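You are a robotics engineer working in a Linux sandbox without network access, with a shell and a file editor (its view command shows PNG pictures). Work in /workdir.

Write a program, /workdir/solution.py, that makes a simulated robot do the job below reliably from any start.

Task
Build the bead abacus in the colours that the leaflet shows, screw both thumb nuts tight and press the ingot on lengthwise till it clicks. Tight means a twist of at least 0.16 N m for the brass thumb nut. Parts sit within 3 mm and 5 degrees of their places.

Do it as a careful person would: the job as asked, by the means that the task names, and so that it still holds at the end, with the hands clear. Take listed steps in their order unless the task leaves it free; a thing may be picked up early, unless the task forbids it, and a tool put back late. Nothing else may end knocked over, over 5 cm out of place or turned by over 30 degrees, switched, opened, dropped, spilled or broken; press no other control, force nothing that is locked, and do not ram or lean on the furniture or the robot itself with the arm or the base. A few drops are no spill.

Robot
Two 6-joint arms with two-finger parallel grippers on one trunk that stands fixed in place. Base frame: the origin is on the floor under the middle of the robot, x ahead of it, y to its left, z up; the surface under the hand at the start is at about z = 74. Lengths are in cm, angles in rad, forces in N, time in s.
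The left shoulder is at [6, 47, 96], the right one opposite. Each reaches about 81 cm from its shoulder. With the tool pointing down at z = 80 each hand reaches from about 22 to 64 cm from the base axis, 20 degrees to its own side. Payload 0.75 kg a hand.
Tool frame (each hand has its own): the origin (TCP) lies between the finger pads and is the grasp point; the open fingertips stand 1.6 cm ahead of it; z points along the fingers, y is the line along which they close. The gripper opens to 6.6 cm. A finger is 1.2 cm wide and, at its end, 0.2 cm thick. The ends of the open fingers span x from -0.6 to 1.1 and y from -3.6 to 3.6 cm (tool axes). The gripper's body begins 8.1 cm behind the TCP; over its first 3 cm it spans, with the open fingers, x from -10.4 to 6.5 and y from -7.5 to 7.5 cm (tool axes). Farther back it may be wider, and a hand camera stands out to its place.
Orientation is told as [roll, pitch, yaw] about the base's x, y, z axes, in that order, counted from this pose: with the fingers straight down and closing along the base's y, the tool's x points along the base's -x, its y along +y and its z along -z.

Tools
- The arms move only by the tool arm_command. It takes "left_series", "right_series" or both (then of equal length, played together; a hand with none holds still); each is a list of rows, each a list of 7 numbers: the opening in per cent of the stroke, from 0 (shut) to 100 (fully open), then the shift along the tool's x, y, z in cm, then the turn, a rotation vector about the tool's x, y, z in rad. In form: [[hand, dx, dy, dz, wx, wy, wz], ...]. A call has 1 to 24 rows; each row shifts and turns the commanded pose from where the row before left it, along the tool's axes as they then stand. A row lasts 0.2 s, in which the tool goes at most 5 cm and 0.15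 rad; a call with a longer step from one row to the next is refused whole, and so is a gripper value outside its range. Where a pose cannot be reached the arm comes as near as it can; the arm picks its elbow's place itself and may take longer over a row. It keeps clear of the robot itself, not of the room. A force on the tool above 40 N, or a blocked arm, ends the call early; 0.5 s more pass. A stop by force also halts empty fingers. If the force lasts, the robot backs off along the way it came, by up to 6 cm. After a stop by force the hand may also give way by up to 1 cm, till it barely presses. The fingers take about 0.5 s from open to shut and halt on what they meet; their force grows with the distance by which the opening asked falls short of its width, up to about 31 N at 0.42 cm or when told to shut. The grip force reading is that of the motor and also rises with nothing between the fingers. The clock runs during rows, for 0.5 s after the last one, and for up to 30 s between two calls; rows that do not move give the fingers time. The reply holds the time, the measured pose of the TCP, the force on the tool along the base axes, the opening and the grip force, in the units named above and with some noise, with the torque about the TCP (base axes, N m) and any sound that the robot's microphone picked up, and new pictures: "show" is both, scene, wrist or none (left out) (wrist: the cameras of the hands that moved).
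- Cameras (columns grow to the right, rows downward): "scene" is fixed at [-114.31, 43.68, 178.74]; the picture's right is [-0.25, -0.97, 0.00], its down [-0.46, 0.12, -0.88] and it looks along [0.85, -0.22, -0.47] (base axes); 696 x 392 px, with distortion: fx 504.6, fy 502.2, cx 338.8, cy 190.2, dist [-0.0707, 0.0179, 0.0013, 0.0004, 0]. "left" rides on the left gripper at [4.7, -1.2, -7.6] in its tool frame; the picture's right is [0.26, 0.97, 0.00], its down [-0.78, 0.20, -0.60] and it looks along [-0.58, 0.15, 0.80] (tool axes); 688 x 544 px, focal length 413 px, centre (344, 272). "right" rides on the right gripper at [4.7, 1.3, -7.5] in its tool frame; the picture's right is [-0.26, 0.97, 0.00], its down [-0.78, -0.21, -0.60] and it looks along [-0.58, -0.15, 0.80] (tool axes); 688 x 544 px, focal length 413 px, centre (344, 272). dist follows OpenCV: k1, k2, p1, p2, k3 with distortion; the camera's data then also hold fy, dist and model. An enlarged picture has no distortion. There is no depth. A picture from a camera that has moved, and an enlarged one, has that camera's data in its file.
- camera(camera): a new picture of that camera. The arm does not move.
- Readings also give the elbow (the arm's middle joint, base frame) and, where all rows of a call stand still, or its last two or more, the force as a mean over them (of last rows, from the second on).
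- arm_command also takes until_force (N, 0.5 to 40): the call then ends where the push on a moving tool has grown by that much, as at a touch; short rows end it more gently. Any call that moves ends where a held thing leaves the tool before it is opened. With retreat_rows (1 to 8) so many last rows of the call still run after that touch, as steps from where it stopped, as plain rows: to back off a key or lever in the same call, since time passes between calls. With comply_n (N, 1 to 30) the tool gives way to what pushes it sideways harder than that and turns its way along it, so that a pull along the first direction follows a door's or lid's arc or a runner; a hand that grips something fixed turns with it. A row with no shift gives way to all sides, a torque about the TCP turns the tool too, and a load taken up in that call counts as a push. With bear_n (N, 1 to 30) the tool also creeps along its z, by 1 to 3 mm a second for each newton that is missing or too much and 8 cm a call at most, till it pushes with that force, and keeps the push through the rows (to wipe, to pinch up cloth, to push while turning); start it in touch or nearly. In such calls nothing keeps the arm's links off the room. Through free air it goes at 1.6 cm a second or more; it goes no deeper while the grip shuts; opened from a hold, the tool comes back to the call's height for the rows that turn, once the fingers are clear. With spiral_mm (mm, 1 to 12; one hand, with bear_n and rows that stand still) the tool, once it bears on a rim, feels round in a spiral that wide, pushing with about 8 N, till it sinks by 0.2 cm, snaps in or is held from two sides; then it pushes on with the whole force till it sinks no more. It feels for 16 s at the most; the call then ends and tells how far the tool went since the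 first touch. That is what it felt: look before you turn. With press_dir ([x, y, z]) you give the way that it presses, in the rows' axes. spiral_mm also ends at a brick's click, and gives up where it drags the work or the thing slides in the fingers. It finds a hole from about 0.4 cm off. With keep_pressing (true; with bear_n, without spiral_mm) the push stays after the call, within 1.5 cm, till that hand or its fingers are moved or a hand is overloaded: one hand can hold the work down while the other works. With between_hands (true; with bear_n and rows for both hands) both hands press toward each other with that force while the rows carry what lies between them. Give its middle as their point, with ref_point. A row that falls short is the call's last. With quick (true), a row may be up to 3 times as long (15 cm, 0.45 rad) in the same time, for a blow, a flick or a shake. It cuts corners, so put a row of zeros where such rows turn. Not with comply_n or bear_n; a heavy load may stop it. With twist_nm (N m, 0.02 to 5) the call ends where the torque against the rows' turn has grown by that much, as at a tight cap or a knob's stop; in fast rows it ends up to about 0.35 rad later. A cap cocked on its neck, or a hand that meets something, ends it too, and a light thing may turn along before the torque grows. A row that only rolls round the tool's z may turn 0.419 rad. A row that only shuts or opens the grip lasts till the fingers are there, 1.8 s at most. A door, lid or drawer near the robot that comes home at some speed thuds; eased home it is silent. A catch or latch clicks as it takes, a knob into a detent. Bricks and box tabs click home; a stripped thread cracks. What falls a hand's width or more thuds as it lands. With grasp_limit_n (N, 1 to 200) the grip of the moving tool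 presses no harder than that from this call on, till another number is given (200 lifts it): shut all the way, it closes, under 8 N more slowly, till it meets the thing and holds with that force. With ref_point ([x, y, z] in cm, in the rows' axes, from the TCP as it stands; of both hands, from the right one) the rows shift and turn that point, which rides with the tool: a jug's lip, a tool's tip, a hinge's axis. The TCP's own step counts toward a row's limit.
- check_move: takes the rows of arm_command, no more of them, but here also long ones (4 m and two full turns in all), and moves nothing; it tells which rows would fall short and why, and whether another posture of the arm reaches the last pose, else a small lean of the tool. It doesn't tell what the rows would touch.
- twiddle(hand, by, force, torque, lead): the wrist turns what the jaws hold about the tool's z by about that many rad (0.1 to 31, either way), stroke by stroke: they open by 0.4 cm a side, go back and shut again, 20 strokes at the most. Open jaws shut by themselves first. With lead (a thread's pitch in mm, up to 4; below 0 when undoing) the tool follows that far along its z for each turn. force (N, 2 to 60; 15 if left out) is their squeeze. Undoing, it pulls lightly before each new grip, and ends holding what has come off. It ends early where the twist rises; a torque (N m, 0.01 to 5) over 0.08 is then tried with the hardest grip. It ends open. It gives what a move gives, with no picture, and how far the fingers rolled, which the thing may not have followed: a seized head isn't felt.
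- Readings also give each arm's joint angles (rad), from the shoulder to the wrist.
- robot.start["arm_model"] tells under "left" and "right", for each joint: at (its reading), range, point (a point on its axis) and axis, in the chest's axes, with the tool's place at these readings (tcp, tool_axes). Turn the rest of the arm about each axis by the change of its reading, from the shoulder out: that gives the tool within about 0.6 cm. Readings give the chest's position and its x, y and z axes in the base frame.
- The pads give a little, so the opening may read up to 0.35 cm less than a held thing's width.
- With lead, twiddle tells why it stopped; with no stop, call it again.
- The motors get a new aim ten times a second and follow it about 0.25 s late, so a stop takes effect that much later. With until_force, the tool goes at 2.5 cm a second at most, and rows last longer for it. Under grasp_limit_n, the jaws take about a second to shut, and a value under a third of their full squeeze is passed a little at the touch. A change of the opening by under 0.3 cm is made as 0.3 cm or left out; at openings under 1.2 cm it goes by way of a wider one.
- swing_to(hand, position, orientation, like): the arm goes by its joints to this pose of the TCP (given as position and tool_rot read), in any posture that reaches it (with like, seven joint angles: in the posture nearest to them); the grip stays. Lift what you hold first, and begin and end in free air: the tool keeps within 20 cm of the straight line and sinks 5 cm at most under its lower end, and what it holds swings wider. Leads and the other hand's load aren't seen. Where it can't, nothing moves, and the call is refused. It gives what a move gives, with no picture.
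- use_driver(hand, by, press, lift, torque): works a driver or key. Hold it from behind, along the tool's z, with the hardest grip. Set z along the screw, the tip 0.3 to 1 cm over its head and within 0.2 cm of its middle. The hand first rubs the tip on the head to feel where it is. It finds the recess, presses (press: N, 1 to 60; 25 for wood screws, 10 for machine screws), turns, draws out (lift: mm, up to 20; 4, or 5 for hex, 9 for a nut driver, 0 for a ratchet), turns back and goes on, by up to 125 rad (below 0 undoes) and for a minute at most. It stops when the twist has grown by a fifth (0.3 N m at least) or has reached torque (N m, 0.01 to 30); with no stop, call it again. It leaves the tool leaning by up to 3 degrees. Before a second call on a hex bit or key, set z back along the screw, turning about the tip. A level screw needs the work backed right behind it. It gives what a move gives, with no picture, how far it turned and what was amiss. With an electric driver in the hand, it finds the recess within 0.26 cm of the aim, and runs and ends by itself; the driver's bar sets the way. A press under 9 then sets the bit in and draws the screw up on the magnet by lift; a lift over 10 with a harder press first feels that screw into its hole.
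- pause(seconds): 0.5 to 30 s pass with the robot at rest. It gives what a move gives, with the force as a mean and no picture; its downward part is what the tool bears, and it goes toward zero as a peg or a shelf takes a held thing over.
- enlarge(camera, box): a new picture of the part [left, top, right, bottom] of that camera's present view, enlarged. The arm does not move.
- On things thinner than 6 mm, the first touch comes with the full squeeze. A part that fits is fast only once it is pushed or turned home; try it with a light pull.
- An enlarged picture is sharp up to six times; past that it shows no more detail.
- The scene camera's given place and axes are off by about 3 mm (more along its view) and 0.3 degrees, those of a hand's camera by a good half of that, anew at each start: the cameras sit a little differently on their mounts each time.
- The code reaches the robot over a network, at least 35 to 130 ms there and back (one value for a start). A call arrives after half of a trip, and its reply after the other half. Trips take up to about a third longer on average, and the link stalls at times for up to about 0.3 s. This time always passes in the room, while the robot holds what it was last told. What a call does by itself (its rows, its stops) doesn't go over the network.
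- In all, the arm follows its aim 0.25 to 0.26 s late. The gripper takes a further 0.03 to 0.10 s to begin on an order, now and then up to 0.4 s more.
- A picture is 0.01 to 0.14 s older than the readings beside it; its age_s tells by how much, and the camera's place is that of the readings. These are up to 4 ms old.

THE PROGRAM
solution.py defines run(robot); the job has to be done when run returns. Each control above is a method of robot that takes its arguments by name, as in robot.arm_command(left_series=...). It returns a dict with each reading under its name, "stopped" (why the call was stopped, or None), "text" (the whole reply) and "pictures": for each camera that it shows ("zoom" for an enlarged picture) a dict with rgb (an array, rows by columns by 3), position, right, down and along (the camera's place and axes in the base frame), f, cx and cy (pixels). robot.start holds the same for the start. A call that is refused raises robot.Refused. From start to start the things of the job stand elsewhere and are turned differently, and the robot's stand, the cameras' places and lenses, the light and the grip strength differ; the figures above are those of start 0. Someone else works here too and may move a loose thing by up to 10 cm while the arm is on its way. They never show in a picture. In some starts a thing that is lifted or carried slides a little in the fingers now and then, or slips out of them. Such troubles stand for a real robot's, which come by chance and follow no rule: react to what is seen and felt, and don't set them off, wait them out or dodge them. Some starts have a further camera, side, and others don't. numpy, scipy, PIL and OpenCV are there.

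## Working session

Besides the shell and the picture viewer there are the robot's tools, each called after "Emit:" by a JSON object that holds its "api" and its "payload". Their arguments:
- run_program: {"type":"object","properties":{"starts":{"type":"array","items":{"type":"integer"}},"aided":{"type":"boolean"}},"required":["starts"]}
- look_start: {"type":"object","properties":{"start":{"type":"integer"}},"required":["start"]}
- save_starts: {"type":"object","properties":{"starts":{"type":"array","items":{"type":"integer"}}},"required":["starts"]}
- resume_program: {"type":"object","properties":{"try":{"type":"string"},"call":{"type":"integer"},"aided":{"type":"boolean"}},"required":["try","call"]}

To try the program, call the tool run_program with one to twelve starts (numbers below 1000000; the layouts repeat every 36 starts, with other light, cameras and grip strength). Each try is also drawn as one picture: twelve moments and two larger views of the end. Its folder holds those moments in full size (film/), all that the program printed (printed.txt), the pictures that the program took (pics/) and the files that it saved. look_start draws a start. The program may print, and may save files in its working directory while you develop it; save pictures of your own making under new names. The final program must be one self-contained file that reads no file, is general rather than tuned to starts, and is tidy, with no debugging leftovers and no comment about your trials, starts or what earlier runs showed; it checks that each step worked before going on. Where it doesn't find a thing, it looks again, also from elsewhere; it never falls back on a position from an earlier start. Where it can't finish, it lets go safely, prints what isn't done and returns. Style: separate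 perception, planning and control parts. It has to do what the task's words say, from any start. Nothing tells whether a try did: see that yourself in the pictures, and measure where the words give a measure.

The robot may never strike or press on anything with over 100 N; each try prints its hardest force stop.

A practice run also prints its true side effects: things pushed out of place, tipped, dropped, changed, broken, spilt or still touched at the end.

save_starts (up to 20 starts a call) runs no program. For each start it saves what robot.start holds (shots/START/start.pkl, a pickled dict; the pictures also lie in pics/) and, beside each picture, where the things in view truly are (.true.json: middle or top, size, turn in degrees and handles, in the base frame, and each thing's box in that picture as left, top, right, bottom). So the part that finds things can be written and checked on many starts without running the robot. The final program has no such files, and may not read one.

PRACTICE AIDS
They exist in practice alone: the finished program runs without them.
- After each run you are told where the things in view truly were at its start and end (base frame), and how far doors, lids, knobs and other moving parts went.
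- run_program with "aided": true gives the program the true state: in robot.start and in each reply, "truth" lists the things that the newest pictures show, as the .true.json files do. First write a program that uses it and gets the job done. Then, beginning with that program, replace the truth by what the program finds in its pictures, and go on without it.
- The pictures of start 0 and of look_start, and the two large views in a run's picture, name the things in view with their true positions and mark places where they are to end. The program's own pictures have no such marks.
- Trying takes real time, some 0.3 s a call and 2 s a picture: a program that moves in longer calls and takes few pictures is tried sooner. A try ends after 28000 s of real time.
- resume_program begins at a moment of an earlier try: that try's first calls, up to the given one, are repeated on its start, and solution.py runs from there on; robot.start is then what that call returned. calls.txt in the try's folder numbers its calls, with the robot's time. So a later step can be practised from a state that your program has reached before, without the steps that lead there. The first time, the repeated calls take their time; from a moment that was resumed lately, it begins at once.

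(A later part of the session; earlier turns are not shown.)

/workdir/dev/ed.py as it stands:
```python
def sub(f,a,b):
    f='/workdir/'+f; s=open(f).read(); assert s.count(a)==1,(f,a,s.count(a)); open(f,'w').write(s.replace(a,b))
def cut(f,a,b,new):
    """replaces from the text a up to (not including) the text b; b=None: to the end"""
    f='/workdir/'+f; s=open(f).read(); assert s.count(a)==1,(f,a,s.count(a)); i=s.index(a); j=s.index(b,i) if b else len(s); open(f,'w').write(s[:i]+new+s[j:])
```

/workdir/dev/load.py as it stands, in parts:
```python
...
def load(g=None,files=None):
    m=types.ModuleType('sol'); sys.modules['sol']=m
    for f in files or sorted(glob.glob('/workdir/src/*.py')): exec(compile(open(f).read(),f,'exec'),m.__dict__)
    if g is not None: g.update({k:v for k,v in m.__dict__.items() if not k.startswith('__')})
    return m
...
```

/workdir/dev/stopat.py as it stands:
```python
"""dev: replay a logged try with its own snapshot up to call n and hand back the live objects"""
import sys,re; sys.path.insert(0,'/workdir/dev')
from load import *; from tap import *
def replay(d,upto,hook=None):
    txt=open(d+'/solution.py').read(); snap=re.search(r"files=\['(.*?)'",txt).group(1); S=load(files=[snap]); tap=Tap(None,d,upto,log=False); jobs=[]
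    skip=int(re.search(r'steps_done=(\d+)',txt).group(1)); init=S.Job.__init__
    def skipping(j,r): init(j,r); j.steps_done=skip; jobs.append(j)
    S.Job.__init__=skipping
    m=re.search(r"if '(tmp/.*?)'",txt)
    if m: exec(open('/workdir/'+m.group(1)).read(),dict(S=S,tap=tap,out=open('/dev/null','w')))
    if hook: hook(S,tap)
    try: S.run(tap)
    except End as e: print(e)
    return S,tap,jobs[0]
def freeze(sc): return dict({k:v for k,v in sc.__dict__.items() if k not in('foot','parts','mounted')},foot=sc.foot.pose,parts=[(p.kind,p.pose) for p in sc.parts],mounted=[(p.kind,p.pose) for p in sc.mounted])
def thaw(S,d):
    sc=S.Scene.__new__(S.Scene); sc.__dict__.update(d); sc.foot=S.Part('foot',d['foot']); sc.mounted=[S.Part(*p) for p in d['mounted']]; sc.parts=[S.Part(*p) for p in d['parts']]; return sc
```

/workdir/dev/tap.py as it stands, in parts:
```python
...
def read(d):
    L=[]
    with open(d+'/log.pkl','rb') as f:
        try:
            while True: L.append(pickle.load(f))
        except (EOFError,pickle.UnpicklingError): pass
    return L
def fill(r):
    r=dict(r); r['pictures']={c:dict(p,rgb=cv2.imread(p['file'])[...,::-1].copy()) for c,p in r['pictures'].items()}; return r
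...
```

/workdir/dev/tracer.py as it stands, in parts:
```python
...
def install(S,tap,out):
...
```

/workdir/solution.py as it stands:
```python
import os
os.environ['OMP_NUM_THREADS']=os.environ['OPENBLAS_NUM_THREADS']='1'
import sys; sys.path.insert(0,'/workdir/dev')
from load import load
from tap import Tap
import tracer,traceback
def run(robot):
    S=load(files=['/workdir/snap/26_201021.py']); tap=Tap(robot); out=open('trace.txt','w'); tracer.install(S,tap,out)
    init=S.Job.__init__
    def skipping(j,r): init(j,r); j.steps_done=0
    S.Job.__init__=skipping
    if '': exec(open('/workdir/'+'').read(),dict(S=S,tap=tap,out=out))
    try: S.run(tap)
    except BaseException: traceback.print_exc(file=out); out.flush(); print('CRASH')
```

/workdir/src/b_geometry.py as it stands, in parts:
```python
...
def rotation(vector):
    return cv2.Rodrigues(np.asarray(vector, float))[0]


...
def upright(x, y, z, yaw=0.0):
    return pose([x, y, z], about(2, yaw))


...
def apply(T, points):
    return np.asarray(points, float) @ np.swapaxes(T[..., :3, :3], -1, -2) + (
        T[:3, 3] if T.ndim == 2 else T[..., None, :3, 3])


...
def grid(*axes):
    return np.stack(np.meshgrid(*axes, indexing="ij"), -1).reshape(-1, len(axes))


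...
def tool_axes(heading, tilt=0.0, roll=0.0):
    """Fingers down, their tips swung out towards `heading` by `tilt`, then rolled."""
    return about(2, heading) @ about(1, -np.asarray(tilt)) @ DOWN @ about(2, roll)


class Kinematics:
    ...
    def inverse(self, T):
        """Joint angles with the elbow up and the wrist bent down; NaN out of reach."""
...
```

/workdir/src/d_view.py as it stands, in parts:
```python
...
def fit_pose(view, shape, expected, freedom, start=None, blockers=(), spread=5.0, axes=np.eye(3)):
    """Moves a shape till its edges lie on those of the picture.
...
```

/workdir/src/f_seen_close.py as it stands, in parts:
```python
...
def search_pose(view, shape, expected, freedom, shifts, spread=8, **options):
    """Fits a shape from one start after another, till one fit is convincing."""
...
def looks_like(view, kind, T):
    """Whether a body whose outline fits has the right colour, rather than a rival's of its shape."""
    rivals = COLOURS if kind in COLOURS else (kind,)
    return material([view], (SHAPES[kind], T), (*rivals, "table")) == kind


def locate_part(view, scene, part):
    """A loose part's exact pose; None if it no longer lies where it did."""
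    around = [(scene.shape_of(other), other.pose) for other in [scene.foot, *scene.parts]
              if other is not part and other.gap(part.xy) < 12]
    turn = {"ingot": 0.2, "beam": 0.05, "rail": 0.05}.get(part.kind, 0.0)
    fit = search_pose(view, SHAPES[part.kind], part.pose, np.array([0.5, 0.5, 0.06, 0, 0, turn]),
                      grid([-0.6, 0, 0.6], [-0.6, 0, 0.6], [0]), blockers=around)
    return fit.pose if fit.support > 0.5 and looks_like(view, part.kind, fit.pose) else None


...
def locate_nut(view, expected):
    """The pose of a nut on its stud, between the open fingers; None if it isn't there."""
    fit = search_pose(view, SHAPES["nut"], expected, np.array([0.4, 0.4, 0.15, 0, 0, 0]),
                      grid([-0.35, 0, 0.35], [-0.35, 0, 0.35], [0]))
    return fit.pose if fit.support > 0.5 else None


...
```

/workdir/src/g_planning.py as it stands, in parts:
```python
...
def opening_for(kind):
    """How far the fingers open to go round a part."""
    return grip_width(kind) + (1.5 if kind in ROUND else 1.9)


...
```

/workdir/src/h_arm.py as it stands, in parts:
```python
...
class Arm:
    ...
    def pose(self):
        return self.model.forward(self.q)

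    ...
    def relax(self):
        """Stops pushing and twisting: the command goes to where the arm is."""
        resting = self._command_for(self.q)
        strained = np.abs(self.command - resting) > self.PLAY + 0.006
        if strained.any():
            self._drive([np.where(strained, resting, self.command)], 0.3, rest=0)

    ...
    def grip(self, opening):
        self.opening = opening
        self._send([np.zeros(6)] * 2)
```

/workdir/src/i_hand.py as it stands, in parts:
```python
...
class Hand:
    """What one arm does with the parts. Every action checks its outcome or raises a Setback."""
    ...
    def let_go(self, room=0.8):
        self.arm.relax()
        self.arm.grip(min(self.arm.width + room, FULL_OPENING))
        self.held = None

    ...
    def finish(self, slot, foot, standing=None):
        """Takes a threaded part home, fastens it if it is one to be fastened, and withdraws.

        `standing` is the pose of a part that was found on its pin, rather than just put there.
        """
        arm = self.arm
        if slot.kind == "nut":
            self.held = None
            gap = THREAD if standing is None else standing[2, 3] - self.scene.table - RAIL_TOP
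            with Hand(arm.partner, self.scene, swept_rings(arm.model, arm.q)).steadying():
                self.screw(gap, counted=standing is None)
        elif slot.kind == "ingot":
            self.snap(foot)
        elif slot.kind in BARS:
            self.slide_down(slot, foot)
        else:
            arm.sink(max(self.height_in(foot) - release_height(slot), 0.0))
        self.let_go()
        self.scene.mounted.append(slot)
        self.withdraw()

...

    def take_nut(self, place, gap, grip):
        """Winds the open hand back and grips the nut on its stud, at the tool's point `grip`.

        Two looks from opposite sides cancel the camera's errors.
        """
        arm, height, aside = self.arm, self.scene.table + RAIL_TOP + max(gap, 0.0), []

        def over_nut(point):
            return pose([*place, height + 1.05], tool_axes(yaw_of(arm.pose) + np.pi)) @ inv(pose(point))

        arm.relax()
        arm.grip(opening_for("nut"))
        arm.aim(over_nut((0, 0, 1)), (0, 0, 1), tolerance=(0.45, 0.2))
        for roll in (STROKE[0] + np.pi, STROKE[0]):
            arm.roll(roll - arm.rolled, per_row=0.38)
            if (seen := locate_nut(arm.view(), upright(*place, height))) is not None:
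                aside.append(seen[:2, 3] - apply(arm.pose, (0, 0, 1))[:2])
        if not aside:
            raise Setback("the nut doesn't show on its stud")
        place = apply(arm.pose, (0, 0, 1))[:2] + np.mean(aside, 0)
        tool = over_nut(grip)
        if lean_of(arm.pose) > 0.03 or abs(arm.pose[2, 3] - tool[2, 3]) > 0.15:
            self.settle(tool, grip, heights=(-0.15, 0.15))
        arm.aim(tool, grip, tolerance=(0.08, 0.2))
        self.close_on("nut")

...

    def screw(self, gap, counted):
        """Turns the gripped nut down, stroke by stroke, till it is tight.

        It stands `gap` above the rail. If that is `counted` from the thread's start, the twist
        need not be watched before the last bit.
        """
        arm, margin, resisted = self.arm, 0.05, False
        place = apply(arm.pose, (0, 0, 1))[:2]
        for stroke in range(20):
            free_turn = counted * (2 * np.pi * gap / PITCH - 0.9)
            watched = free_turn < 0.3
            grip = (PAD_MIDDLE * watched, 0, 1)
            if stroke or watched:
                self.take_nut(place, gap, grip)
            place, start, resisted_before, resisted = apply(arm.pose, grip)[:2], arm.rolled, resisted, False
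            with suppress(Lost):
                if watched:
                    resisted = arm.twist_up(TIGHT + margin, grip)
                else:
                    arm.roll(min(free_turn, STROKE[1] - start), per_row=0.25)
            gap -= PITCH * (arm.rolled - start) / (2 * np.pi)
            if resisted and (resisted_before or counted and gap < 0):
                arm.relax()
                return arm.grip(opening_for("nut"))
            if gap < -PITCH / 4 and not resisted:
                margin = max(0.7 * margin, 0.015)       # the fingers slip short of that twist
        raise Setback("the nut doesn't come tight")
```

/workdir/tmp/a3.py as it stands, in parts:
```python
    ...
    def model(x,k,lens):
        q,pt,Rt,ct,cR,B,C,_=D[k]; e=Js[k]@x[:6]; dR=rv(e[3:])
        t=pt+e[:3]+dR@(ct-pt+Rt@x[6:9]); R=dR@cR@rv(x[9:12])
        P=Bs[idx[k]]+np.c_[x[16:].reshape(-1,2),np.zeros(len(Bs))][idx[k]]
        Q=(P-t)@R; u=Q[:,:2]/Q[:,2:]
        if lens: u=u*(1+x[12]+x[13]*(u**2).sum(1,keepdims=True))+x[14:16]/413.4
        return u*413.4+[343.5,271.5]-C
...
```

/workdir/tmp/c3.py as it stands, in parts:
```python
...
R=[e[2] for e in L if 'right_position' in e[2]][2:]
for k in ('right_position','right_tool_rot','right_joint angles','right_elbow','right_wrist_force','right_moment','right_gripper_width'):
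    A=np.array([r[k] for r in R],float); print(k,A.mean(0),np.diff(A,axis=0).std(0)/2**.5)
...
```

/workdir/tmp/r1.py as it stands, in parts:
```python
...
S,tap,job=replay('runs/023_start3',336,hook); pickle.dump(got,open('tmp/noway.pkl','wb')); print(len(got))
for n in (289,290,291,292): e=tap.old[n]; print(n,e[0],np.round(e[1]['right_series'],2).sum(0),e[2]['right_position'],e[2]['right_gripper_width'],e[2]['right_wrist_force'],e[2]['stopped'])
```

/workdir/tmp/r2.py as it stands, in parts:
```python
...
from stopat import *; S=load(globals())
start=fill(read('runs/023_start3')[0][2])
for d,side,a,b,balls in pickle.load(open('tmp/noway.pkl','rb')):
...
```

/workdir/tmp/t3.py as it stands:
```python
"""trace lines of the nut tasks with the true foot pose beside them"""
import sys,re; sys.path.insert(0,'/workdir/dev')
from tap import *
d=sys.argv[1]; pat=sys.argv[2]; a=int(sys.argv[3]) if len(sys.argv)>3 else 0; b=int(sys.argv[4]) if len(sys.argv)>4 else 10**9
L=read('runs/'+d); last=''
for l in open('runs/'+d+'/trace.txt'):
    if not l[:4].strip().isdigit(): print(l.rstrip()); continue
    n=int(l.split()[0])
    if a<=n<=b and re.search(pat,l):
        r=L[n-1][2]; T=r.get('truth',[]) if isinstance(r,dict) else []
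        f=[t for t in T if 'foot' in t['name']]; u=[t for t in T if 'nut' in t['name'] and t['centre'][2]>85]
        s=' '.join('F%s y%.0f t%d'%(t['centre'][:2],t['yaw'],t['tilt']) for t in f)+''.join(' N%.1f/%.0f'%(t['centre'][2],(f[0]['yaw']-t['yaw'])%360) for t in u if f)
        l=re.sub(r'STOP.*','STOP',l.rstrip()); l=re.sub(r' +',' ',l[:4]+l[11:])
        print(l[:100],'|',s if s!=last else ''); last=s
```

```bash
cd /workdir && python3 - <<'E'
import sys; sys.path.insert(0,'dev')
from ed import *
f='src/i_hand.py'
sub(f,'self.screw(gap, counted=standing is None)','self.screw((self.scene.table + foot[2, 3]) / 2 + RAIL_TOP, gap, counted=standing is None)')
sub(f,'''    def take_nut(self, place, gap, grip):''','''    def take_nut(self, place, height, grip):''')
sub(f,'''        arm, height, aside = self.arm, self.scene.table + RAIL_TOP + max(gap, 0.0), []
''','''        arm, aside = self.arm, []
''')
sub(f,'def screw(self, gap, counted):','def screw(self, rail_top, gap, counted):')
sub(f,'self.take_nut(place, gap, grip)','self.take_nut(place, rail_top + max(gap, 0.0), grip)')
f='src/f_seen_close.py'
sub(f,'''    fit = search_pose(view, SHAPES[part.kind], part.pose, np.array([0.5, 0.5, 0.06, 0, 0, turn]),
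                      grid([-0.6, 0, 0.6], [-0.6, 0, 0.6], [0]), blockers=around)
    return fit.pose if fit.support > 0.5 and looks_like(view, part.kind, fit.pose) else None
''','''    shape = SHAPES[part.kind]
    fit = search_pose(view, shape, part.pose, np.array([0.5, 0.5, 0.06, 0, 0, turn]),
                      grid([-0.6, 0, 0.6], [-0.6, 0, 0.6], [0]), blockers=around)
    any_depth = fit_pose(view, shape, fit.pose, np.array([0.3, 0.3, 0.3, 0, 0, 0]), blockers=around, spread=3)
    fits = max(fit.support, any_depth.support - 0.1) > 0.5
    return fit.pose if fits and looks_like(view, part.kind, fit.pose) else None
''')
sub(f,'''expected, np.array([0.4, 0.4, 0.15, 0, 0, 0]),
                      grid([-0.35''','''expected, np.array([0.4, 0.4, 0.25, 0, 0, 0]),
                      grid([-0.35''')
E
cat > tmp/u4.py <<'E'
"""re-evaluates every locate_part of logged tries with the present source"""
import sys,io,contextlib; sys.path.insert(0,'/workdir/dev')
from stopat import *
N=load()
for d in sys.argv[1:]:
    out=[]
    def hook(S,tap):
        f=S.locate_part
        def g(view,scene,part):
            r=f(view,scene,part); sup=[]; fp=N.fit_pose; sp=N.search_pose
            def sp2(*a,**k): x=sp(*a,**k); sup.append(x); return x
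            def fp2(*a,**k): x=fp(*a,**k); sup.append(x); return x
            N.search_pose=sp2; N.fit_pose=fp2; r2=N.locate_part(view,scene,part); N.search_pose=sp; N.fit_pose=fp
            out.append('%s%d/%d/%.1f%s'%(part.kind[0],100*sup[-2].support,100*sup[-1].support,sup[-1].pose[2,3]-74,'!'*(r2 is None))); return r
        S.locate_part=g
    with contextlib.redirect_stdout(io.StringIO()): replay('runs/'+d,10**6,hook)
    print(d,' '.join(out),flush=True)
E
time python3 tmp/u4.py 024_start128 024_start127 2>&1 | tail -5
```

```text
024_start128 w76/100/-0.3 g97/100/-0.2 i98/97/0.0 r92/93/-0.1 r78/90/-0.2 g100/100/0.1 w94/93/0.1 w89/92/0.1 r60/90/-0.4 g81/98/-0.2 w89/89/-0.1 g97/97/-0.1 r57/92/-0.4 r44/100/-0.6 g94/94/-0.1 r48/100/-0.5 r51/83/-0.5 b96/100/-0.3 y62/97/-0.3 y54/97/-0.4 y94/94/-0.1 r100/100/-0.1 n64/62/0.0 n94/94/16.7 n52/56/-0.1 n50/74/16.6 i100/100/-0.0
024_start127 w94/94/0.0 w90/90/0.1 r76/100/-0.3 y90/91/-0.0 n98/98/0.1 n75/74/-0.1 g98/98/0.0 r80/92/-0.2 r75/97/-0.3 w96/96/0.1 r97/97/-0.0 w98/98/0.1 g100/100/0.0 w93/93/0.1 g93/92/0.0 r80/94/-0.3 r96/97/-0.1 g90/90/0.0 g97/98/-0.0 b8/8/0.1! b100/100/-0.0 y85/90/-0.2 y87/93/-0.2 y89/89/0.0 r100/100/-0.0 n80/78/-0.1 n76/78/16.8 n81/83/16.9 n83/83/16.7 n88/89/16.7 n78/80/0.0 n76/76/16.7 i86/90/0.0
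real	2m14.075s
user	2m44.237s
sys	0m1.718s
```

```bash
cd /workdir && python3 - <<'E'
import sys; sys.path.insert(0,'dev')
from ed import *
sub('src/f_seen_close.py','any_depth.support - 0.1) > 0.5','any_depth.support - 0.1) > 0.42')
E
cat dev/tap.py; cat > tmp/u5.py <<'E'
"""mock: a perfect arm, to exercise screw() without the simulator"""
import sys; sys.path.insert(0,'/workdir/dev')
from stopat import *; S=load(globals()); import tracer,types
start=fill(read('runs/023_start3')[0][2])
class R:
    Refused=KeyError; n=0; last=None
    def __init__(s): s.start=start; s.cum=0; s.T=None
    def rep(s,stop=None):
        q=arm.model.inverse(s.T); r=dict(start); r.update({'right_position':s.T[:3,3],'right_tool_rot':Rotation.from_matrix(s.T[:3,:3]@DOWN).as_euler('xyz'),'right_joint angles':np.insert(q,2,0),'right_gripper_width':2.2 if s.o==0 else 3.7,'stopped':stop,'text':''}); s.n+=1; s.last=r; return r
    def arm_command(s,right_series,twist_nm=None):
        for row in right_series:
            s.o=row[0]; w=np.array(row[4:]); assert norm(w)<=(.419 if not w[:2].any() and not any(row[1:4]) else .15),row
            s.T=s.T@pose(row[1:4],rotation(w)); s.cum+=w[2]*(s.o==0)
            if twist_nm and s.o==0: s.pts.append(apply(s.T,(.3,0,1)))
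            if twist_nm and .03+.11*(s.cum-37.7)>twist_nm: return s.rep('stopped: the torque grew')
        return s.rep()
r=R(); r.pts=[]; tracer.install(S,r,sys.stdout); arm=S.Arm(r,'right'); arm.SAG=arm.SAG*0; arm.PLAY=arm.PLAY*0
r.T=pose([28,-8,93.2],tool_axes(.3)); r.o=0; arm.reply=r.rep(); arm.command=arm.q; arm.opening=0
arm.view=lambda:types.SimpleNamespace(blockers=[(0,arm.pose)]); S.locate_nut=lambda v,e:upright(28,-8,e[2,3])
h=S.Hand(arm,None); r.cum=.7; h.screw(90.6,.6,True); print('cum',r.cum,np.ptp(r.pts,axis=0),np.mean(r.pts,0))
r.cum=30; h.screw(90.6,.1,False); print('cum',r.cum)
E
python3 tmp/u5.py 2>&1 | grep -v -e aim -e grip | cut -c1-130 | tail -32
```

```text
"""dev only: logs every call; can replay a logged try first"""
import pickle,cv2,os,numpy as np,time
class Refused(Exception): pass
def read(d):
    L=[]
    with open(d+'/log.pkl','rb') as f:
        try:
            while True: L.append(pickle.load(f))
        except (EOFError,pickle.UnpicklingError): pass
    return L
def fill(r):
    r=dict(r); r['pictures']={c:dict(p,rgb=cv2.imread(p['file'])[...,::-1].copy()) for c,p in r['pictures'].items()}; return r
class End(BaseException): pass
class Tap:
    def __init__(s,robot,replay=None,upto=10**9,log=True):
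        s.robot=robot; s.n=0; s.Refused=robot.Refused if robot else Refused; s.old=read(replay)[:upto+1] if replay else []; s.f=open('log.pkl','wb') if log else None; s.last=None; s.diverged=None
        s.start=s._do('start',{})
    def _do(s,name,k):
        if s.n<len(s.old):
            e=s.old[s.n]
            if e[0]!=name: raise End(f'replay diverged at {s.n}: {e[0]} vs {name}')
            r=e[2] if isinstance(e[2],str) else fill(e[2])
        elif s.robot is None: raise End('log ended')
        else:
            try: r=s.robot.start if name=='start' else getattr(s.robot,name)(**k)
            except s.Refused as x: r=str(x)
            d=r
            if not isinstance(r,str):
                d=dict(r); d['pictures']={}
                for c,p in r['pictures'].items():
                    fn=os.path.abspath(f'im{s.n:04d}_{c}.png'); cv2.imwrite(fn,p['rgb'][...,::-1],[cv2.IMWRITE_PNG_COMPRESSION,1]); d['pictures'][c]={**{a:b for a,b in p.items() if a!='rgb'},'file':fn}
            e=(name,k,d)
        if s.f: pickle.dump(e,s.f); s.f.flush()
        s.n+=1; s.last=r
        if isinstance(r,str): raise s.Refused(r)
        return r
    def __getattr__(s,name): return lambda **k:s._do(name,k)
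  23    0.0   roll 5.400 at 2.600 tw 0.00 F -0.1 w 2.20 [28.00 -8.00 93.05]
  25    0.0   roll -2.258 at 0.342 tw 0.00 F -0.1 w 3.70 [28.00 -8.00 93.05]
  26    0.0   roll -3.142 at -2.800 tw 0.00 F -0.1 w 3.70 [28.00 -8.00 93.05]
  27    0.0   settle in 1 [0.00 0.00 0.00]
  29    0.0   roll 5.400 at 2.600 tw 0.00 F -0.1 w 2.20 [28.00 -8.00 92.88]
  31    0.0   roll -2.258 at 0.342 tw 0.00 F -0.1 w 3.70 [28.00 -8.00 92.88]
  32    0.0   roll -3.142 at -2.800 tw 0.00 F -0.1 w 3.70 [28.00 -8.00 92.88]
  34    0.0   roll 5.400 at 2.600 tw 0.00 F -0.1 w 2.20 [28.00 -8.00 92.88]
  36    0.0   roll -2.258 at 0.342 tw 0.00 F -0.1 w 3.70 [28.00 -8.00 92.88]
  37    0.0   roll -3.142 at -2.800 tw 0.00 F -0.1 w 3.70 [28.00 -8.00 92.88]
  38    0.0   settle in 1 [0.00 -0.00 0.00]
  40    0.0   roll 2.557 at -0.243 tw 0.00 F -0.1 w 2.20 [28.00 -8.00 92.71]
  42    0.0   roll 0.585 at 0.342 tw 0.00 F -0.1 w 3.70 [28.00 -8.00 92.71]
  43    0.0   roll -3.142 at -2.800 tw 0.00 F -0.1 w 3.70 [28.00 -8.00 92.71]
  46    0.0   TIGHTEN 0.210 True CUM 38.69 w 2.20 tw 0.00 F -0.1 z 92.71 drift [0.00 0.00 -0.00]
cum 39.391119619770734 [0. 0. 0.] [28.  -8.  91.7]
  49    0.0   roll 1.253 at 0.342 tw 0.00 F -0.1 w 3.70 [27.89 -7.74 92.71]
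  50    0.0   roll -3.142 at -2.800 tw 0.00 F -0.1 w 3.70 [27.89 -7.74 92.71]
  53    0.0   TIGHTEN 0.210 False CUM 41.79 w 2.20 tw 0.00 F -0.1 z 92.71 drift [0.00 -0.00 -0.00]
  55    0.0   roll 0.034 at 0.342 tw 0.00 F -0.1 w 3.70 [28.21 -7.81 92.71]
  56    0.0   roll -3.142 at -2.800 tw 0.00 F -0.1 w 3.70 [28.21 -7.81 92.71]
  59    0.0   TIGHTEN 0.210 False CUM 44.90 w 2.20 tw 0.00 F -0.1 z 92.71 drift [0.00 -0.00 -0.00]
  61    0.0   roll 0.040 at 0.342 tw 0.00 F -0.1 w 3.70 [28.21 -7.80 92.71]
  62    0.0   roll -3.142 at -2.800 tw 0.00 F -0.1 w 3.70 [28.21 -7.80 92.71]
  65    0.0   TIGHTEN 0.210 False CUM 48.00 w 2.20 tw 0.00 F -0.1 z 92.71 drift [0.00 -0.00 -0.00]
  67    0.0   roll 0.040 at 0.342 tw 0.00 F -0.1 w 3.70 [28.21 -7.80 92.71]
  68    0.0   roll -3.142 at -2.800 tw 0.00 F -0.1 w 3.70 [28.21 -7.80 92.71]
  71    0.0   TIGHTEN 0.195 True CUM 48.14 w 2.20 tw 0.00 F -0.1 z 92.71 drift [-0.00 0.00 0.00]
  73    0.0   roll 3.010 at 0.342 tw 0.00 F -0.1 w 3.70 [27.76 -8.16 92.71]
  74    0.0   roll -3.142 at -2.800 tw 0.00 F -0.1 w 3.70 [27.76 -8.16 92.71]
  76    0.0   TIGHTEN 0.195 True CUM 48.27 w 2.20 tw 0.00 F -0.1 z 92.71 drift [-0.00 0.00 0.00]
cum 39.576357224634506
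```

```bash
cd /workdir && python3 - <<'E'
import sys; sys.path.insert(0,'dev')
from ed import *
f='src/i_hand.py'
sub(f,'''        arm.relax()
        arm.grip(opening_for("nut"))
        arm.aim(over_nut''','''        self.release_nut()
        arm.aim(over_nut''')
sub(f,'''                arm.relax()
                return arm.grip(opening_for("nut"))
''','''                return self.release_nut()
''')
sub(f,'''    def take_nut(self''','''    def release_nut(self):
        with suppress(Lost):
            self.arm.relax()
        self.arm.grip(opening_for("nut"))

    def take_nut(self''')
E
python3 tmp/u5.py 2>&1 | tail -1; python3 dev/build.py dev
```

```text
cum 39.576357224634506
/workdir/snap/26_212342.py
```

Emit:
{"api": "run_program", "payload": {"starts": [128,129,132,133,134,135], "aided": true}}

```text
start 128: the program ran to its end; ended at 1265 s after 800 calls; force stops 0; side effects: none; picture: runs/025_start128/film.png
truly, at the start (base frame, cm): abacus foot middle [44.7, -8.4, 82.7], turned -94.0 degrees; abacus bead middle [45.6, 19.5, 74.8], turned -90.0 degrees; abacus bead middle [31.5, 3.4, 74.8], turned 83.0 degrees; abacus bead middle [32.4, 17.3, 74.8], turned -68.0 degrees; abacus bead middle [52.8, -12.8, 74.8], turned 111.0 degrees; abacus bead middle [61.5, 15.8, 74.8], turned -77.0 degrees; abacus bead middle [61.9, -19.1, 74.8], turned -9.0 degrees; abacus bead middle [28.7, -4.7, 74.8], turned -97.0 degrees; abacus bead middle [42.5, 9.9, 74.8], turned -23.0 degrees; abacus bead middle [53.9, -26.8, 74.8], turned 72.0 degrees; abacus bead middle [34.4, -18.6, 74.8], turned 23.0 degrees; abacus bead middle [56.2, -18.7, 74.8], turned -2.0 degrees; abacus bead middle [56.8, 0.7, 74.8], turned -64.0 degrees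; abacus bead middle [39.6, -32.7, 74.8], turned -93.0 degrees; abacus bead middle [61.9, 7.1, 74.8], turned 50.0 degrees; abacus beam middle [56.2, 27.6, 74.6], turned -91.0 degrees
truly, at the end (base frame, cm): abacus foot middle [27.7, -1.1, 82.7], turned -79.0 degrees; abacus bead middle [27.7, -1.0, 86.6], turned -83.0 degrees; abacus bead middle [28.5, -5.4, 86.6], turned 7.0 degrees; abacus beam middle [27.6, -1.1, 85.2], turned -79.0 degrees; abacus top rail middle [27.7, -1.1, 89.9], turned 101.0 degrees; brass thumb nut middle [29.3, -9.2, 91.7], turned 86.0 degrees; lucky ingot middle [27.7, -1.1, 91.8], turned 98.0 degrees
The abacus is built, both nuts are tight and the ingot has clicked.

start 129: the program ran to its end; ended at 1336 s after 797 calls; force stops 0; side effects: none; picture: runs/025_start129/film.png
truly, at the start (base frame, cm): abacus foot middle [41.0, -3.0, 82.7], turned -90.0 degrees; abacus bead middle [38.0, 24.9, 74.8], turned -53.0 degrees; abacus bead middle [42.2, 11.2, 74.8], turned -10.0 degrees; abacus bead middle [44.4, -27.3, 74.8], turned 138.0 degrees; abacus bead middle [27.5, -7.9, 74.8], turned -53.0 degrees; abacus bead middle [40.9, -33.9, 74.8], turned 63.0 degrees; abacus bead middle [25.5, 7.6, 74.8], turned -89.0 degrees; abacus bead middle [53.0, 3.4, 74.8], turned 123.0 degrees; abacus bead middle [49.4, 14.2, 74.8], turned -61.0 degrees; abacus bead middle [38.7, -21.3, 74.8], turned 21.0 degrees; abacus bead middle [52.8, -16.0, 74.8], turned 62.0 degrees; abacus bead middle [50.9, -5.3, 74.8], turned 98.0 degrees; abacus bead middle [31.5, -14.3, 74.8], turned 58.0 degrees; abacus bead middle [32.9, -27.5, 74.8], turned 49.0 degrees; abacus bead middle [26.9, 0.0, 74.8], turned 81.0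 degrees; abacus beam middle [57.5, 32.0, 74.6], turned -31.0 degrees
truly, at the end (base frame, cm): abacus foot middle [29.7, 0.2, 82.7], turned -91.0 degrees; abacus bead middle [29.8, 4.6, 82.0], turned -129.0 degrees; abacus bead middle [29.6, 0.2, 82.0], turned -31.0 degrees; abacus bead middle [29.7, 4.6, 77.2], turned -25.0 degrees; abacus bead middle [29.6, -4.2, 78.8], turned -140.0 degrees; abacus bead middle [29.5, -4.2, 82.0], turned -25.0 degrees; abacus bead middle [29.8, 4.6, 78.8], turned 166.0 degrees; abacus bead middle [29.7, 4.6, 80.4], turned -129.0 degrees; abacus bead middle [29.6, 0.2, 80.4], turned 125.0 degrees; abacus bead middle [29.7, 0.2, 77.2], turned -80.0 degrees; abacus bead middle [29.7, 0.2, 78.8], turned -8.0 degrees; abacus bead middle [29.5, -4.2, 80.4], turned 63.0 degrees; abacus bead middle [29.6, -4.2, 77.2], turned 130.0 degrees; abacus bead middle [29.6, -4.2, 86.6], turned 78.0 degrees; abacus bead middle [29.7, 0.2, 86.6], turned 78.0 degrees; abacus bead middle [29.8, 4.6, 86.6], turned 94.0 degrees
Setback: the red part isn't where it was
The abacus is built, both nuts are tight and the ingot has clicked.

start 132: the program ran to its end; ended at 1203 s after 751 calls; force stops 0; side effects: none; picture: runs/025_start132/film.png
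truly, at the start (base frame, cm): abacus foot middle [41.0, 2.0, 82.7], turned -90.0 degrees; abacus bead middle [38.2, 43.5, 74.8], turned 167.0 degrees; abacus bead middle [21.0, -2.3, 74.8], turned -163.0 degrees; abacus bead middle [49.2, 9.5, 74.8], turned 174.0 degrees; abacus bead middle [45.8, -24.3, 74.8], turned 156.0 degrees; abacus bead middle [49.8, -3.3, 74.8], turned 49.0 degrees; abacus bead middle [56.2, -12.0, 74.8], turned 11.0 degrees; abacus bead middle [30.3, 25.9, 74.8], turned 117.0 degrees; abacus bead middle [38.2, 26.4, 74.8], turned -148.0 degrees; abacus bead middle [32.3, 36.4, 74.8], turned 173.0 degrees; abacus bead middle [29.4, 7.1, 74.8], turned 106.0 degrees; abacus bead middle [50.2, 2.5, 74.8], turned -30.0 degrees; abacus bead middle [23.1, -17.2, 74.8], turned 63.0 degrees; abacus bead middle [57.0, 12.5, 74.8], turned 69.0 degrees; abacus bead middle [34.7, -14.7, 74.8], turned -113.0 degrees; abacus bead middle [24.3, 23.5, 74.8], turned 110.0 degrees
truly, at the end (base frame, cm): abacus foot middle [29.3, 1.2, 82.7], turned -102.0 degrees; abacus bead middle [30.2, 5.5, 82.0], turned 86.0 degrees; abacus bead middle [30.2, 5.6, 80.4], turned -121.0 degrees; abacus bead middle [29.3, 1.3, 78.8], turned 176.0 degrees; abacus bead middle [28.5, -3.1, 78.8], turned -137.0 degrees; abacus bead middle [30.2, 5.5, 77.2], turned 74.0 degrees; abacus bead middle [30.2, 5.6, 78.8], turned 43.0 degrees; abacus bead middle [28.5, -3.1, 80.4], turned 178.0 degrees; abacus bead middle [29.3, 1.3, 80.4], turned 176.0 degrees; abacus bead middle [29.4, 1.2, 82.0], turned 123.0 degrees; abacus bead middle [28.5, -3.1, 82.0], turned 88.0 degrees; abacus bead middle [29.3, 1.3, 77.2], turned -3.0 degrees; abacus bead middle [28.5, -3.1,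 77.2], turned -23.0 degrees; abacus bead middle [28.4, -3.1, 86.6], turned 26.0 degrees; abacus bead middle [29.3, 1.3, 86.6], turned -127.0 degrees; abacus bead middle [30.2, 5.6, 86.6], turned 23.0 degrees
The abacus is built, both nuts are tight and the ingot has clicked.

start 133: the program ran to its end; ended at 1495 s after 871 calls; force stops 0; side effects: none; picture: runs/025_start133/film.png
truly, at the start (base frame, cm): abacus foot middle [51.2, -3.5, 82.7], turned -163.0 degrees; abacus bead middle [41.2, 11.5, 74.8], turned 109.0 degrees; abacus bead middle [32.4, -13.0, 74.8], turned 68.0 degrees; abacus bead middle [34.1, 7.1, 74.8], turned -35.0 degrees; abacus bead middle [42.5, -33.7, 74.8], turned -174.0 degrees; abacus bead middle [49.8, 7.0, 74.8], turned -148.0 degrees; abacus bead middle [26.1, -43.1, 74.8], turned 166.0 degrees; abacus bead middle [33.6, -4.3, 74.8], turned 87.0 degrees; abacus bead middle [26.8, -4.5, 74.8], turned 165.0 degrees; abacus bead middle [42.6, 20.9, 74.8], turned 175.0 degrees; abacus bead middle [44.7, -25.7, 74.8], turned -153.0 degrees; abacus bead middle [51.0, -33.4, 74.8], turned 173.0 degrees; abacus bead middle [34.6, -31.6, 74.8], turned -149.0 degrees; abacus bead middle [28.0, 4.3, 74.8], turned -101.0 degrees; abacus bead middle [50.1, -18.1, 74.8], turned 128.0 degrees; abacus bead middle [35.7, 26.9, 74.8], turned 24.0 degrees
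truly, at the end (base frame, cm): abacus foot middle [28.1, 0.0, 82.7], turned -95.0 degrees; abacus bead middle [27.7, -4.4, 77.2], turned 91.0 degrees; abacus bead middle [28.5, 4.4, 80.4], turned 124.0 degrees; abacus bead middle [28.1, 0.0, 78.8], turned 44.0 degrees; abacus bead middle [28.5, 4.4, 78.8], turned -72.0 degrees; abacus bead middle [28.5, 4.4, 77.2], turned 178.0 degrees; abacus bead middle [28.1, 0.0, 80.4], turned -128.0 degrees; abacus bead middle [28.1, 0.0, 77.2], turned 83.0 degrees; abacus bead middle [27.8, -4.4, 78.8], turned 119.0 degrees; abacus bead middle [28.2, 0.0, 82.0], turned 111.0 degrees; abacus bead middle [27.8, -4.5, 82.0], turned -156.0 degrees; abacus bead middle [27.7, -4.5, 80.4], turned -147.0 degrees; abacus bead middle [28.5, 4.4, 82.0], turned 169.0 degrees; abacus bead middle [28.5, 4.4, 86.6], turned -104.0 degrees; abacus bead middle [27.8, -4.4, 86.6], turned 153.0 degrees; abacus bead middle [28.1, 0.0, 86.6], turned -11.0 degrees
Setback: the leaflet can't be read
Setback: the leaflet can't be read
The abacus is built, both nuts are tight and the ingot has clicked.

start 134: the program ran to its end; ended at 1279 s after 784 calls; force stops 0; side effects: none; picture: runs/025_start134/film.png
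truly, at the start (base frame, cm): abacus foot middle [38.6, -10.6, 82.7], turned 72.0 degrees; abacus bead middle [49.2, 33.4, 74.8], turned -168.0 degrees; abacus bead middle [43.4, 30.3, 74.8], turned 7.0 degrees; abacus bead middle [30.9, 36.2, 74.8], turned -176.0 degrees; abacus bead middle [27.1, -5.6, 74.8], turned -107.0 degrees; abacus bead middle [28.6, 2.5, 74.8], turned -177.0 degrees; abacus bead middle [25.3, -26.9, 74.8], turned 98.0 degrees; abacus bead middle [34.5, 11.1, 74.8], turned -74.0 degrees; abacus bead middle [32.6, 30.0, 74.8], turned -15.0 degrees; abacus bead middle [55.0, 4.1, 74.8], turned 89.0 degrees; abacus bead middle [26.8, -35.9, 74.8], turned -82.0 degrees; abacus bead middle [34.3, -28.4, 74.8], turned 106.0 degrees; abacus bead middle [24.0, 9.6, 74.8], turned 142.0 degrees; abacus bead middle [51.7, -17.3, 74.8], turned -2.0 degrees; abacus bead middle [53.1, -25.9, 74.8], turned -70.0 degrees; abacus bead middle [25.4, 35.6, 74.8], turned 14.0 degrees
truly, at the end (base frame, cm): abacus foot middle [29.7, -0.7, 82.7], turned 86.0 degrees; abacus bead middle [29.9, 3.7, 77.2], turned 116.0 degrees; abacus bead middle [29.7, -0.7, 82.0], turned -86.0 degrees; abacus bead middle [30.0, 3.7, 82.0], turned 147.0 degrees; abacus bead middle [29.4, -5.1, 78.8], turned -102.0 degrees; abacus bead middle [29.5, -5.1, 77.2], turned 137.0 degrees; abacus bead middle [29.7, -0.7, 80.4], turned -178.0 degrees; abacus bead middle [29.7, -0.7, 77.2], turned -61.0 degrees; abacus bead middle [30.0, 3.7, 78.8], turned -42.0 degrees; abacus bead middle [30.0, 3.7, 80.4], turned 67.0 degrees; abacus bead middle [29.4, -5.1, 82.0], turned -57.0 degrees; abacus bead middle [29.4, -5.1, 80.4], turned 121.0 degrees; abacus bead middle [29.7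, -0.7, 78.8], turned -104.0 degrees; abacus bead middle [29.5, -5.0, 86.6], turned 34.0 degrees; abacus bead middle [29.7, -0.7, 86.6], turned -44.0 degrees; abacus bead middle [30.0, 3.7, 86.6], turned -86.0 degrees
The abacus is built, both nuts are tight and the ingot has clicked.

start 135: the program ran to its end; ended at 1279 s after 806 calls; force stops 0; side effects: none; picture: runs/025_start135/film.png
truly, at the start (base frame, cm): abacus foot middle [52.2, -6.8, 82.7], turned -90.0 degrees; abacus bead middle [41.4, 27.4, 74.8], turned -74.0 degrees; abacus bead middle [47.9, 13.1, 74.8], turned -126.0 degrees; abacus bead middle [67.2, 11.6, 74.8], turned 56.0 degrees; abacus bead middle [38.7, -26.1, 74.8], turned -163.0 degrees; abacus bead middle [39.0, 6.5, 74.8], turned 88.0 degrees; abacus bead middle [40.0, -19.8, 74.8], turned -11.0 degrees; abacus bead middle [53.7, -23.3, 74.8], turned -79.0 degrees; abacus bead middle [45.1, 2.8, 74.8], turned 87.0 degrees; abacus bead middle [61.7, -1.8, 74.8], turned 75.0 degrees; abacus bead middle [42.9, -34.9, 74.8], turned -61.0 degrees; abacus bead middle [62.3, -25.5, 74.8], turned -16.0 degrees; abacus bead middle [44.5, -40.9, 74.8], turned 149.0 degrees; abacus bead middle [32.1, -8.1, 74.8], turned -84.0 degrees; abacus bead middle [62.9, -12.1, 74.8], turned -22.0 degrees; abacus bead middle [30.1, 29.6, 74.8], turned 43.0 degrees
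truly, at the end (base frame, cm): abacus foot middle [31.6, -0.9, 82.7], turned -92.0 degrees; abacus bead middle [31.6, -0.9, 78.8], turned 175.0 degrees; abacus bead middle [31.8, 3.5, 80.4], turned -145.0 degrees; abacus bead middle [31.4, -5.3, 82.0], turned -67.0 degrees; abacus bead middle [31.6, -0.9, 80.4], turned -85.0 degrees; abacus bead middle [31.8, 3.5, 82.0], turned 37.0 degrees; abacus bead middle [31.8, 3.5, 78.8], turned -53.0 degrees; abacus bead middle [31.6, -0.9, 77.2], turned -50.0 degrees; abacus bead middle [31.4, -5.3, 78.8], turned 99.0 degrees; abacus bead middle [31.6, -0.9, 82.0], turned 173.0 degrees; abacus bead middle [31.8, 3.5, 77.2], turned 37.0 degrees; abacus bead middle [31.4, -5.3, 80.4], turned 33.0 degrees; abacus bead middle [31.3, -5.3, 77.2], turned -142.0 degrees; abacus bead middle [31.4, -5.3, 86.6], turned -173.0 degrees; abacus bead middle [31.5, -0.9, 86.6], turned 1.0 degrees; abacus bead middle [31.8, 3.5, 86.6], turned 10.0 degrees
Setback: a part slipped out of the right hand
The abacus is built, both nuts are tight and the ingot has clicked.
```

```bash
cd /workdir; for s in 128 129 132 133 134 135; do echo == $s; python3 tmp/t3.py 025_start$s 'CAUGHT|MISS|TIGHT|SETBACK|NOTE|snap|leaflet'; done
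```

```text
== 128
 33 leaflet ['rgr', 'wrw', 'gwg', 'rgr', 'yyy'] | F[44.7, -8.4] y-94 t0
 479 thread MISS | F[27.7, -0.5] y-80 t0
 516 MISS loose rise 0.76 | F[27.7, -0.5] y-80 t0 N93.5/316
 517 thread MISS | F[27.7, -0.5] y-80 t0 N95.5/316
 532 CAUGHT rise 1.13 | F[27.8, -1.0] y-80 t4 N93.4/139
 614 TIGHTEN 0.210 True CUM 39.42 w 2.27 tw -0.12 F 0.3 z 92.58 drift [-0.10 0.06 -0.02] | F[28.1, -1.6] y-79 t0
 645 CAUGHT rise 0.89 | F[27.9, -1.1] y-78 t3
 723 TIGHTEN 0.210 False CUM 40.65 w 2.31 tw 0.19 F -0.6 z 92.35 drift [0.18 0.02 -0.01] | F[27.7, -1.1] y-79 t0 N91.7/195 N91.7/89
 735 TIGHTEN 0.195 True CUM 40.98 w 2.18 tw -0.18 F -0.9 z 92.48 drift [-0.01 -0.03 0.03] | F[27.7, -1.0] y-79 t0 N91.7/194 N91.7/89
 770 thread MISS | F[27.7, -1.0] y-79 t0 N91.7/194
 780 thread MISS | F[27.7, -1.0] y-79 t0 N91.7/194 N91.7/89
 795 press F 20.5 [0.04 0.04] z 92.62 heard: snap | F[27.7, -1.1] y-79 t0 N91.7/194
== 129
 33 leaflet ['rgr', 'wrw', 'gwg', 'rgr', 'yyy'] | F[41.0, -3.0] y-90 t0
 190 !!!! SETBACK in pick : the red part isn't where it was | F[29.2, -0.1] y-89 t0
 570 CAUGHT rise 0.90 | F[29.3, -0.5] y-90 t3
 649 TIGHTEN 0.210 True CUM 39.50 w 2.18 tw -0.11 F 2.4 z 92.63 drift [0.10 0.10 0.03] | F[29.8, -0.9] y-88 t0
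 680 CAUGHT rise 0.82 | F[29.8, -0.5] y-89 t3
 758 TIGHTEN 0.210 True CUM 39.20 w 2.22 tw -0.11 F -0.1 z 92.76 drift [-0.08 -0.10 0.02] | F[29.7, 0.2] y-91 t0
 792 press F 17.2 [0.04 0.01] z 92.92 heard: snap | 
== 132
 33 leaflet ['rgr', 'wrw', 'gwg', 'rgr', 'yyy'] | F[41.0, 2.0] y-90 t0
 497 CAUGHT rise 0.99 | F[28.8, -0.2] y-99 t4
 583 TIGHTEN 0.210 True CUM 39.28 w 2.24 tw -0.07 F 0.8 z 92.63 drift [0.03 0.23 0.01] | F[29.0, -0.5] y-99 t0
 614 CAUGHT rise 1.19 | F[29.0, 0.4] y-98 t4
 698 TIGHTEN 0.210 True CUM 39.50 w 2.18 tw -0.25 F 1.7 z 92.68 drift [0.10 0.07 -0.03] | F[29.3, 1.2] y-102 t0
 746 press F 19.4 [0.00 -0.01] z 93.15 heard: snap | 
== 133
 33 leaflet [None, None, None, None, None] | F[51.2, -3.5] y-163 t0
 36 leaflet ['www', 'www', 'www', None, 'www'] | 
 38 leaflet ['www', 'www', 'www', None, 'www'] | 
 41 leaflet ['www', 'www', 'www', None, 'www'] | 
 43 leaflet ['www', 'www', 'www', None, 'www'] | 
 45 leaflet ['www', 'www', 'www', None, 'www'] | 
 45 !!!! SETBACK in attempt : the leaflet can't be read | 
 80 leaflet [None, None, None, None, None] | 
 83 leaflet ['www', 'www', 'ggg', None, 'ggg'] | 
 85 leaflet ['www', 'www', 'ggg', None, 'ggg'] | 
 88 leaflet ['www', 'www', 'ggg', None, 'ggg'] | 
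 90 leaflet ['www', 'www', 'ggg', None, 'ggg'] | 
 92 leaflet ['www', 'www', 'ggg', None, 'ggg'] | 
 92 !!!! SETBACK in attempt : the leaflet can't be read | 
 127 leaflet ['rgr', 'wrw', 'gwg', 'rgr', 'yyy'] | 
 620 CAUGHT rise 0.81 | F[27.9, -0.7] y-91 t3
 705 TIGHTEN 0.210 True CUM 40.28 w 2.18 tw -0.32 F 1.0 z 92.69 drift [0.03 0.22 0.01] | F[27.7, -1.4] y-92 t0
 749 CAUGHT rise 0.93 | F[27.6, -0.5] y-92 t3
 831 TIGHTEN 0.210 True CUM 39.78 w 2.24 tw -0.11 F 0.3 z 92.73 drift [0.02 0.07 0.01] | F[28.2, 0.0] y-95 t0
 866 press F 18.9 [0.05 0.01] z 92.94 heard: snap | 
== 134
 33 leaflet ['rgr', 'wrw', 'gwg', None, 'yyy'] | F[38.6, -10.6] y72 t0
 35 leaflet ['rgr', 'wrw', 'gwg', 'rgr', 'yyy'] | 
 414 thread MISS | F[29.4, -0.4] y90 t0
 540 CAUGHT rise 1.14 | F[29.4, -1.1] y92 t5
 631 TIGHTEN 0.210 True CUM 39.49 w 2.19 tw -0.30 F 2.3 z 92.70 drift [-0.26 0.17 -0.01] | F[29.4, -1.7] y90 t0
 661 CAUGHT rise 0.79 | F[29.3, -1.1] y91 t3
 738 TIGHTEN 0.210 True CUM 39.50 w 2.16 tw -0.26 F 3.1 z 92.39 drift [0.03 0.04 0.06] | F[29.7, -0.7] y86 t0
 766 thread MISS | 
 779 press F 20.4 [0.04 -0.03] z 92.76 heard: snap | 
== 135
 33 leaflet ['rgr', 'wrw', 'gwg', 'rgr', 'yyy'] | F[52.2, -6.8] y-90 t0
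 77 !!!! SETBACK in perform : a part slipped out of the right hand | F[51.7, -7.1] y-89 t0
 568 CAUGHT rise 1.27 | F[31.7, -1.3] y-91 t4
 650 TIGHTEN 0.210 True CUM 39.92 w 2.23 tw -0.16 F -1.0 z 92.57 drift [-0.06 0.18 0.00] | F[31.8, -1.6] y-90 t0
 684 CAUGHT rise 1.09 | F[31.5, -1.2] y-88 t4
 771 TIGHTEN 0.210 True CUM 39.34 w 2.17 tw -0.22 F 0.5 z 92.43 drift [0.11 0.10 -0.01] | F[31.6, -0.9] y-92 t0
 801 press F 15.2 [0.03 -0.02] z 93.02 heard: snap | 
```

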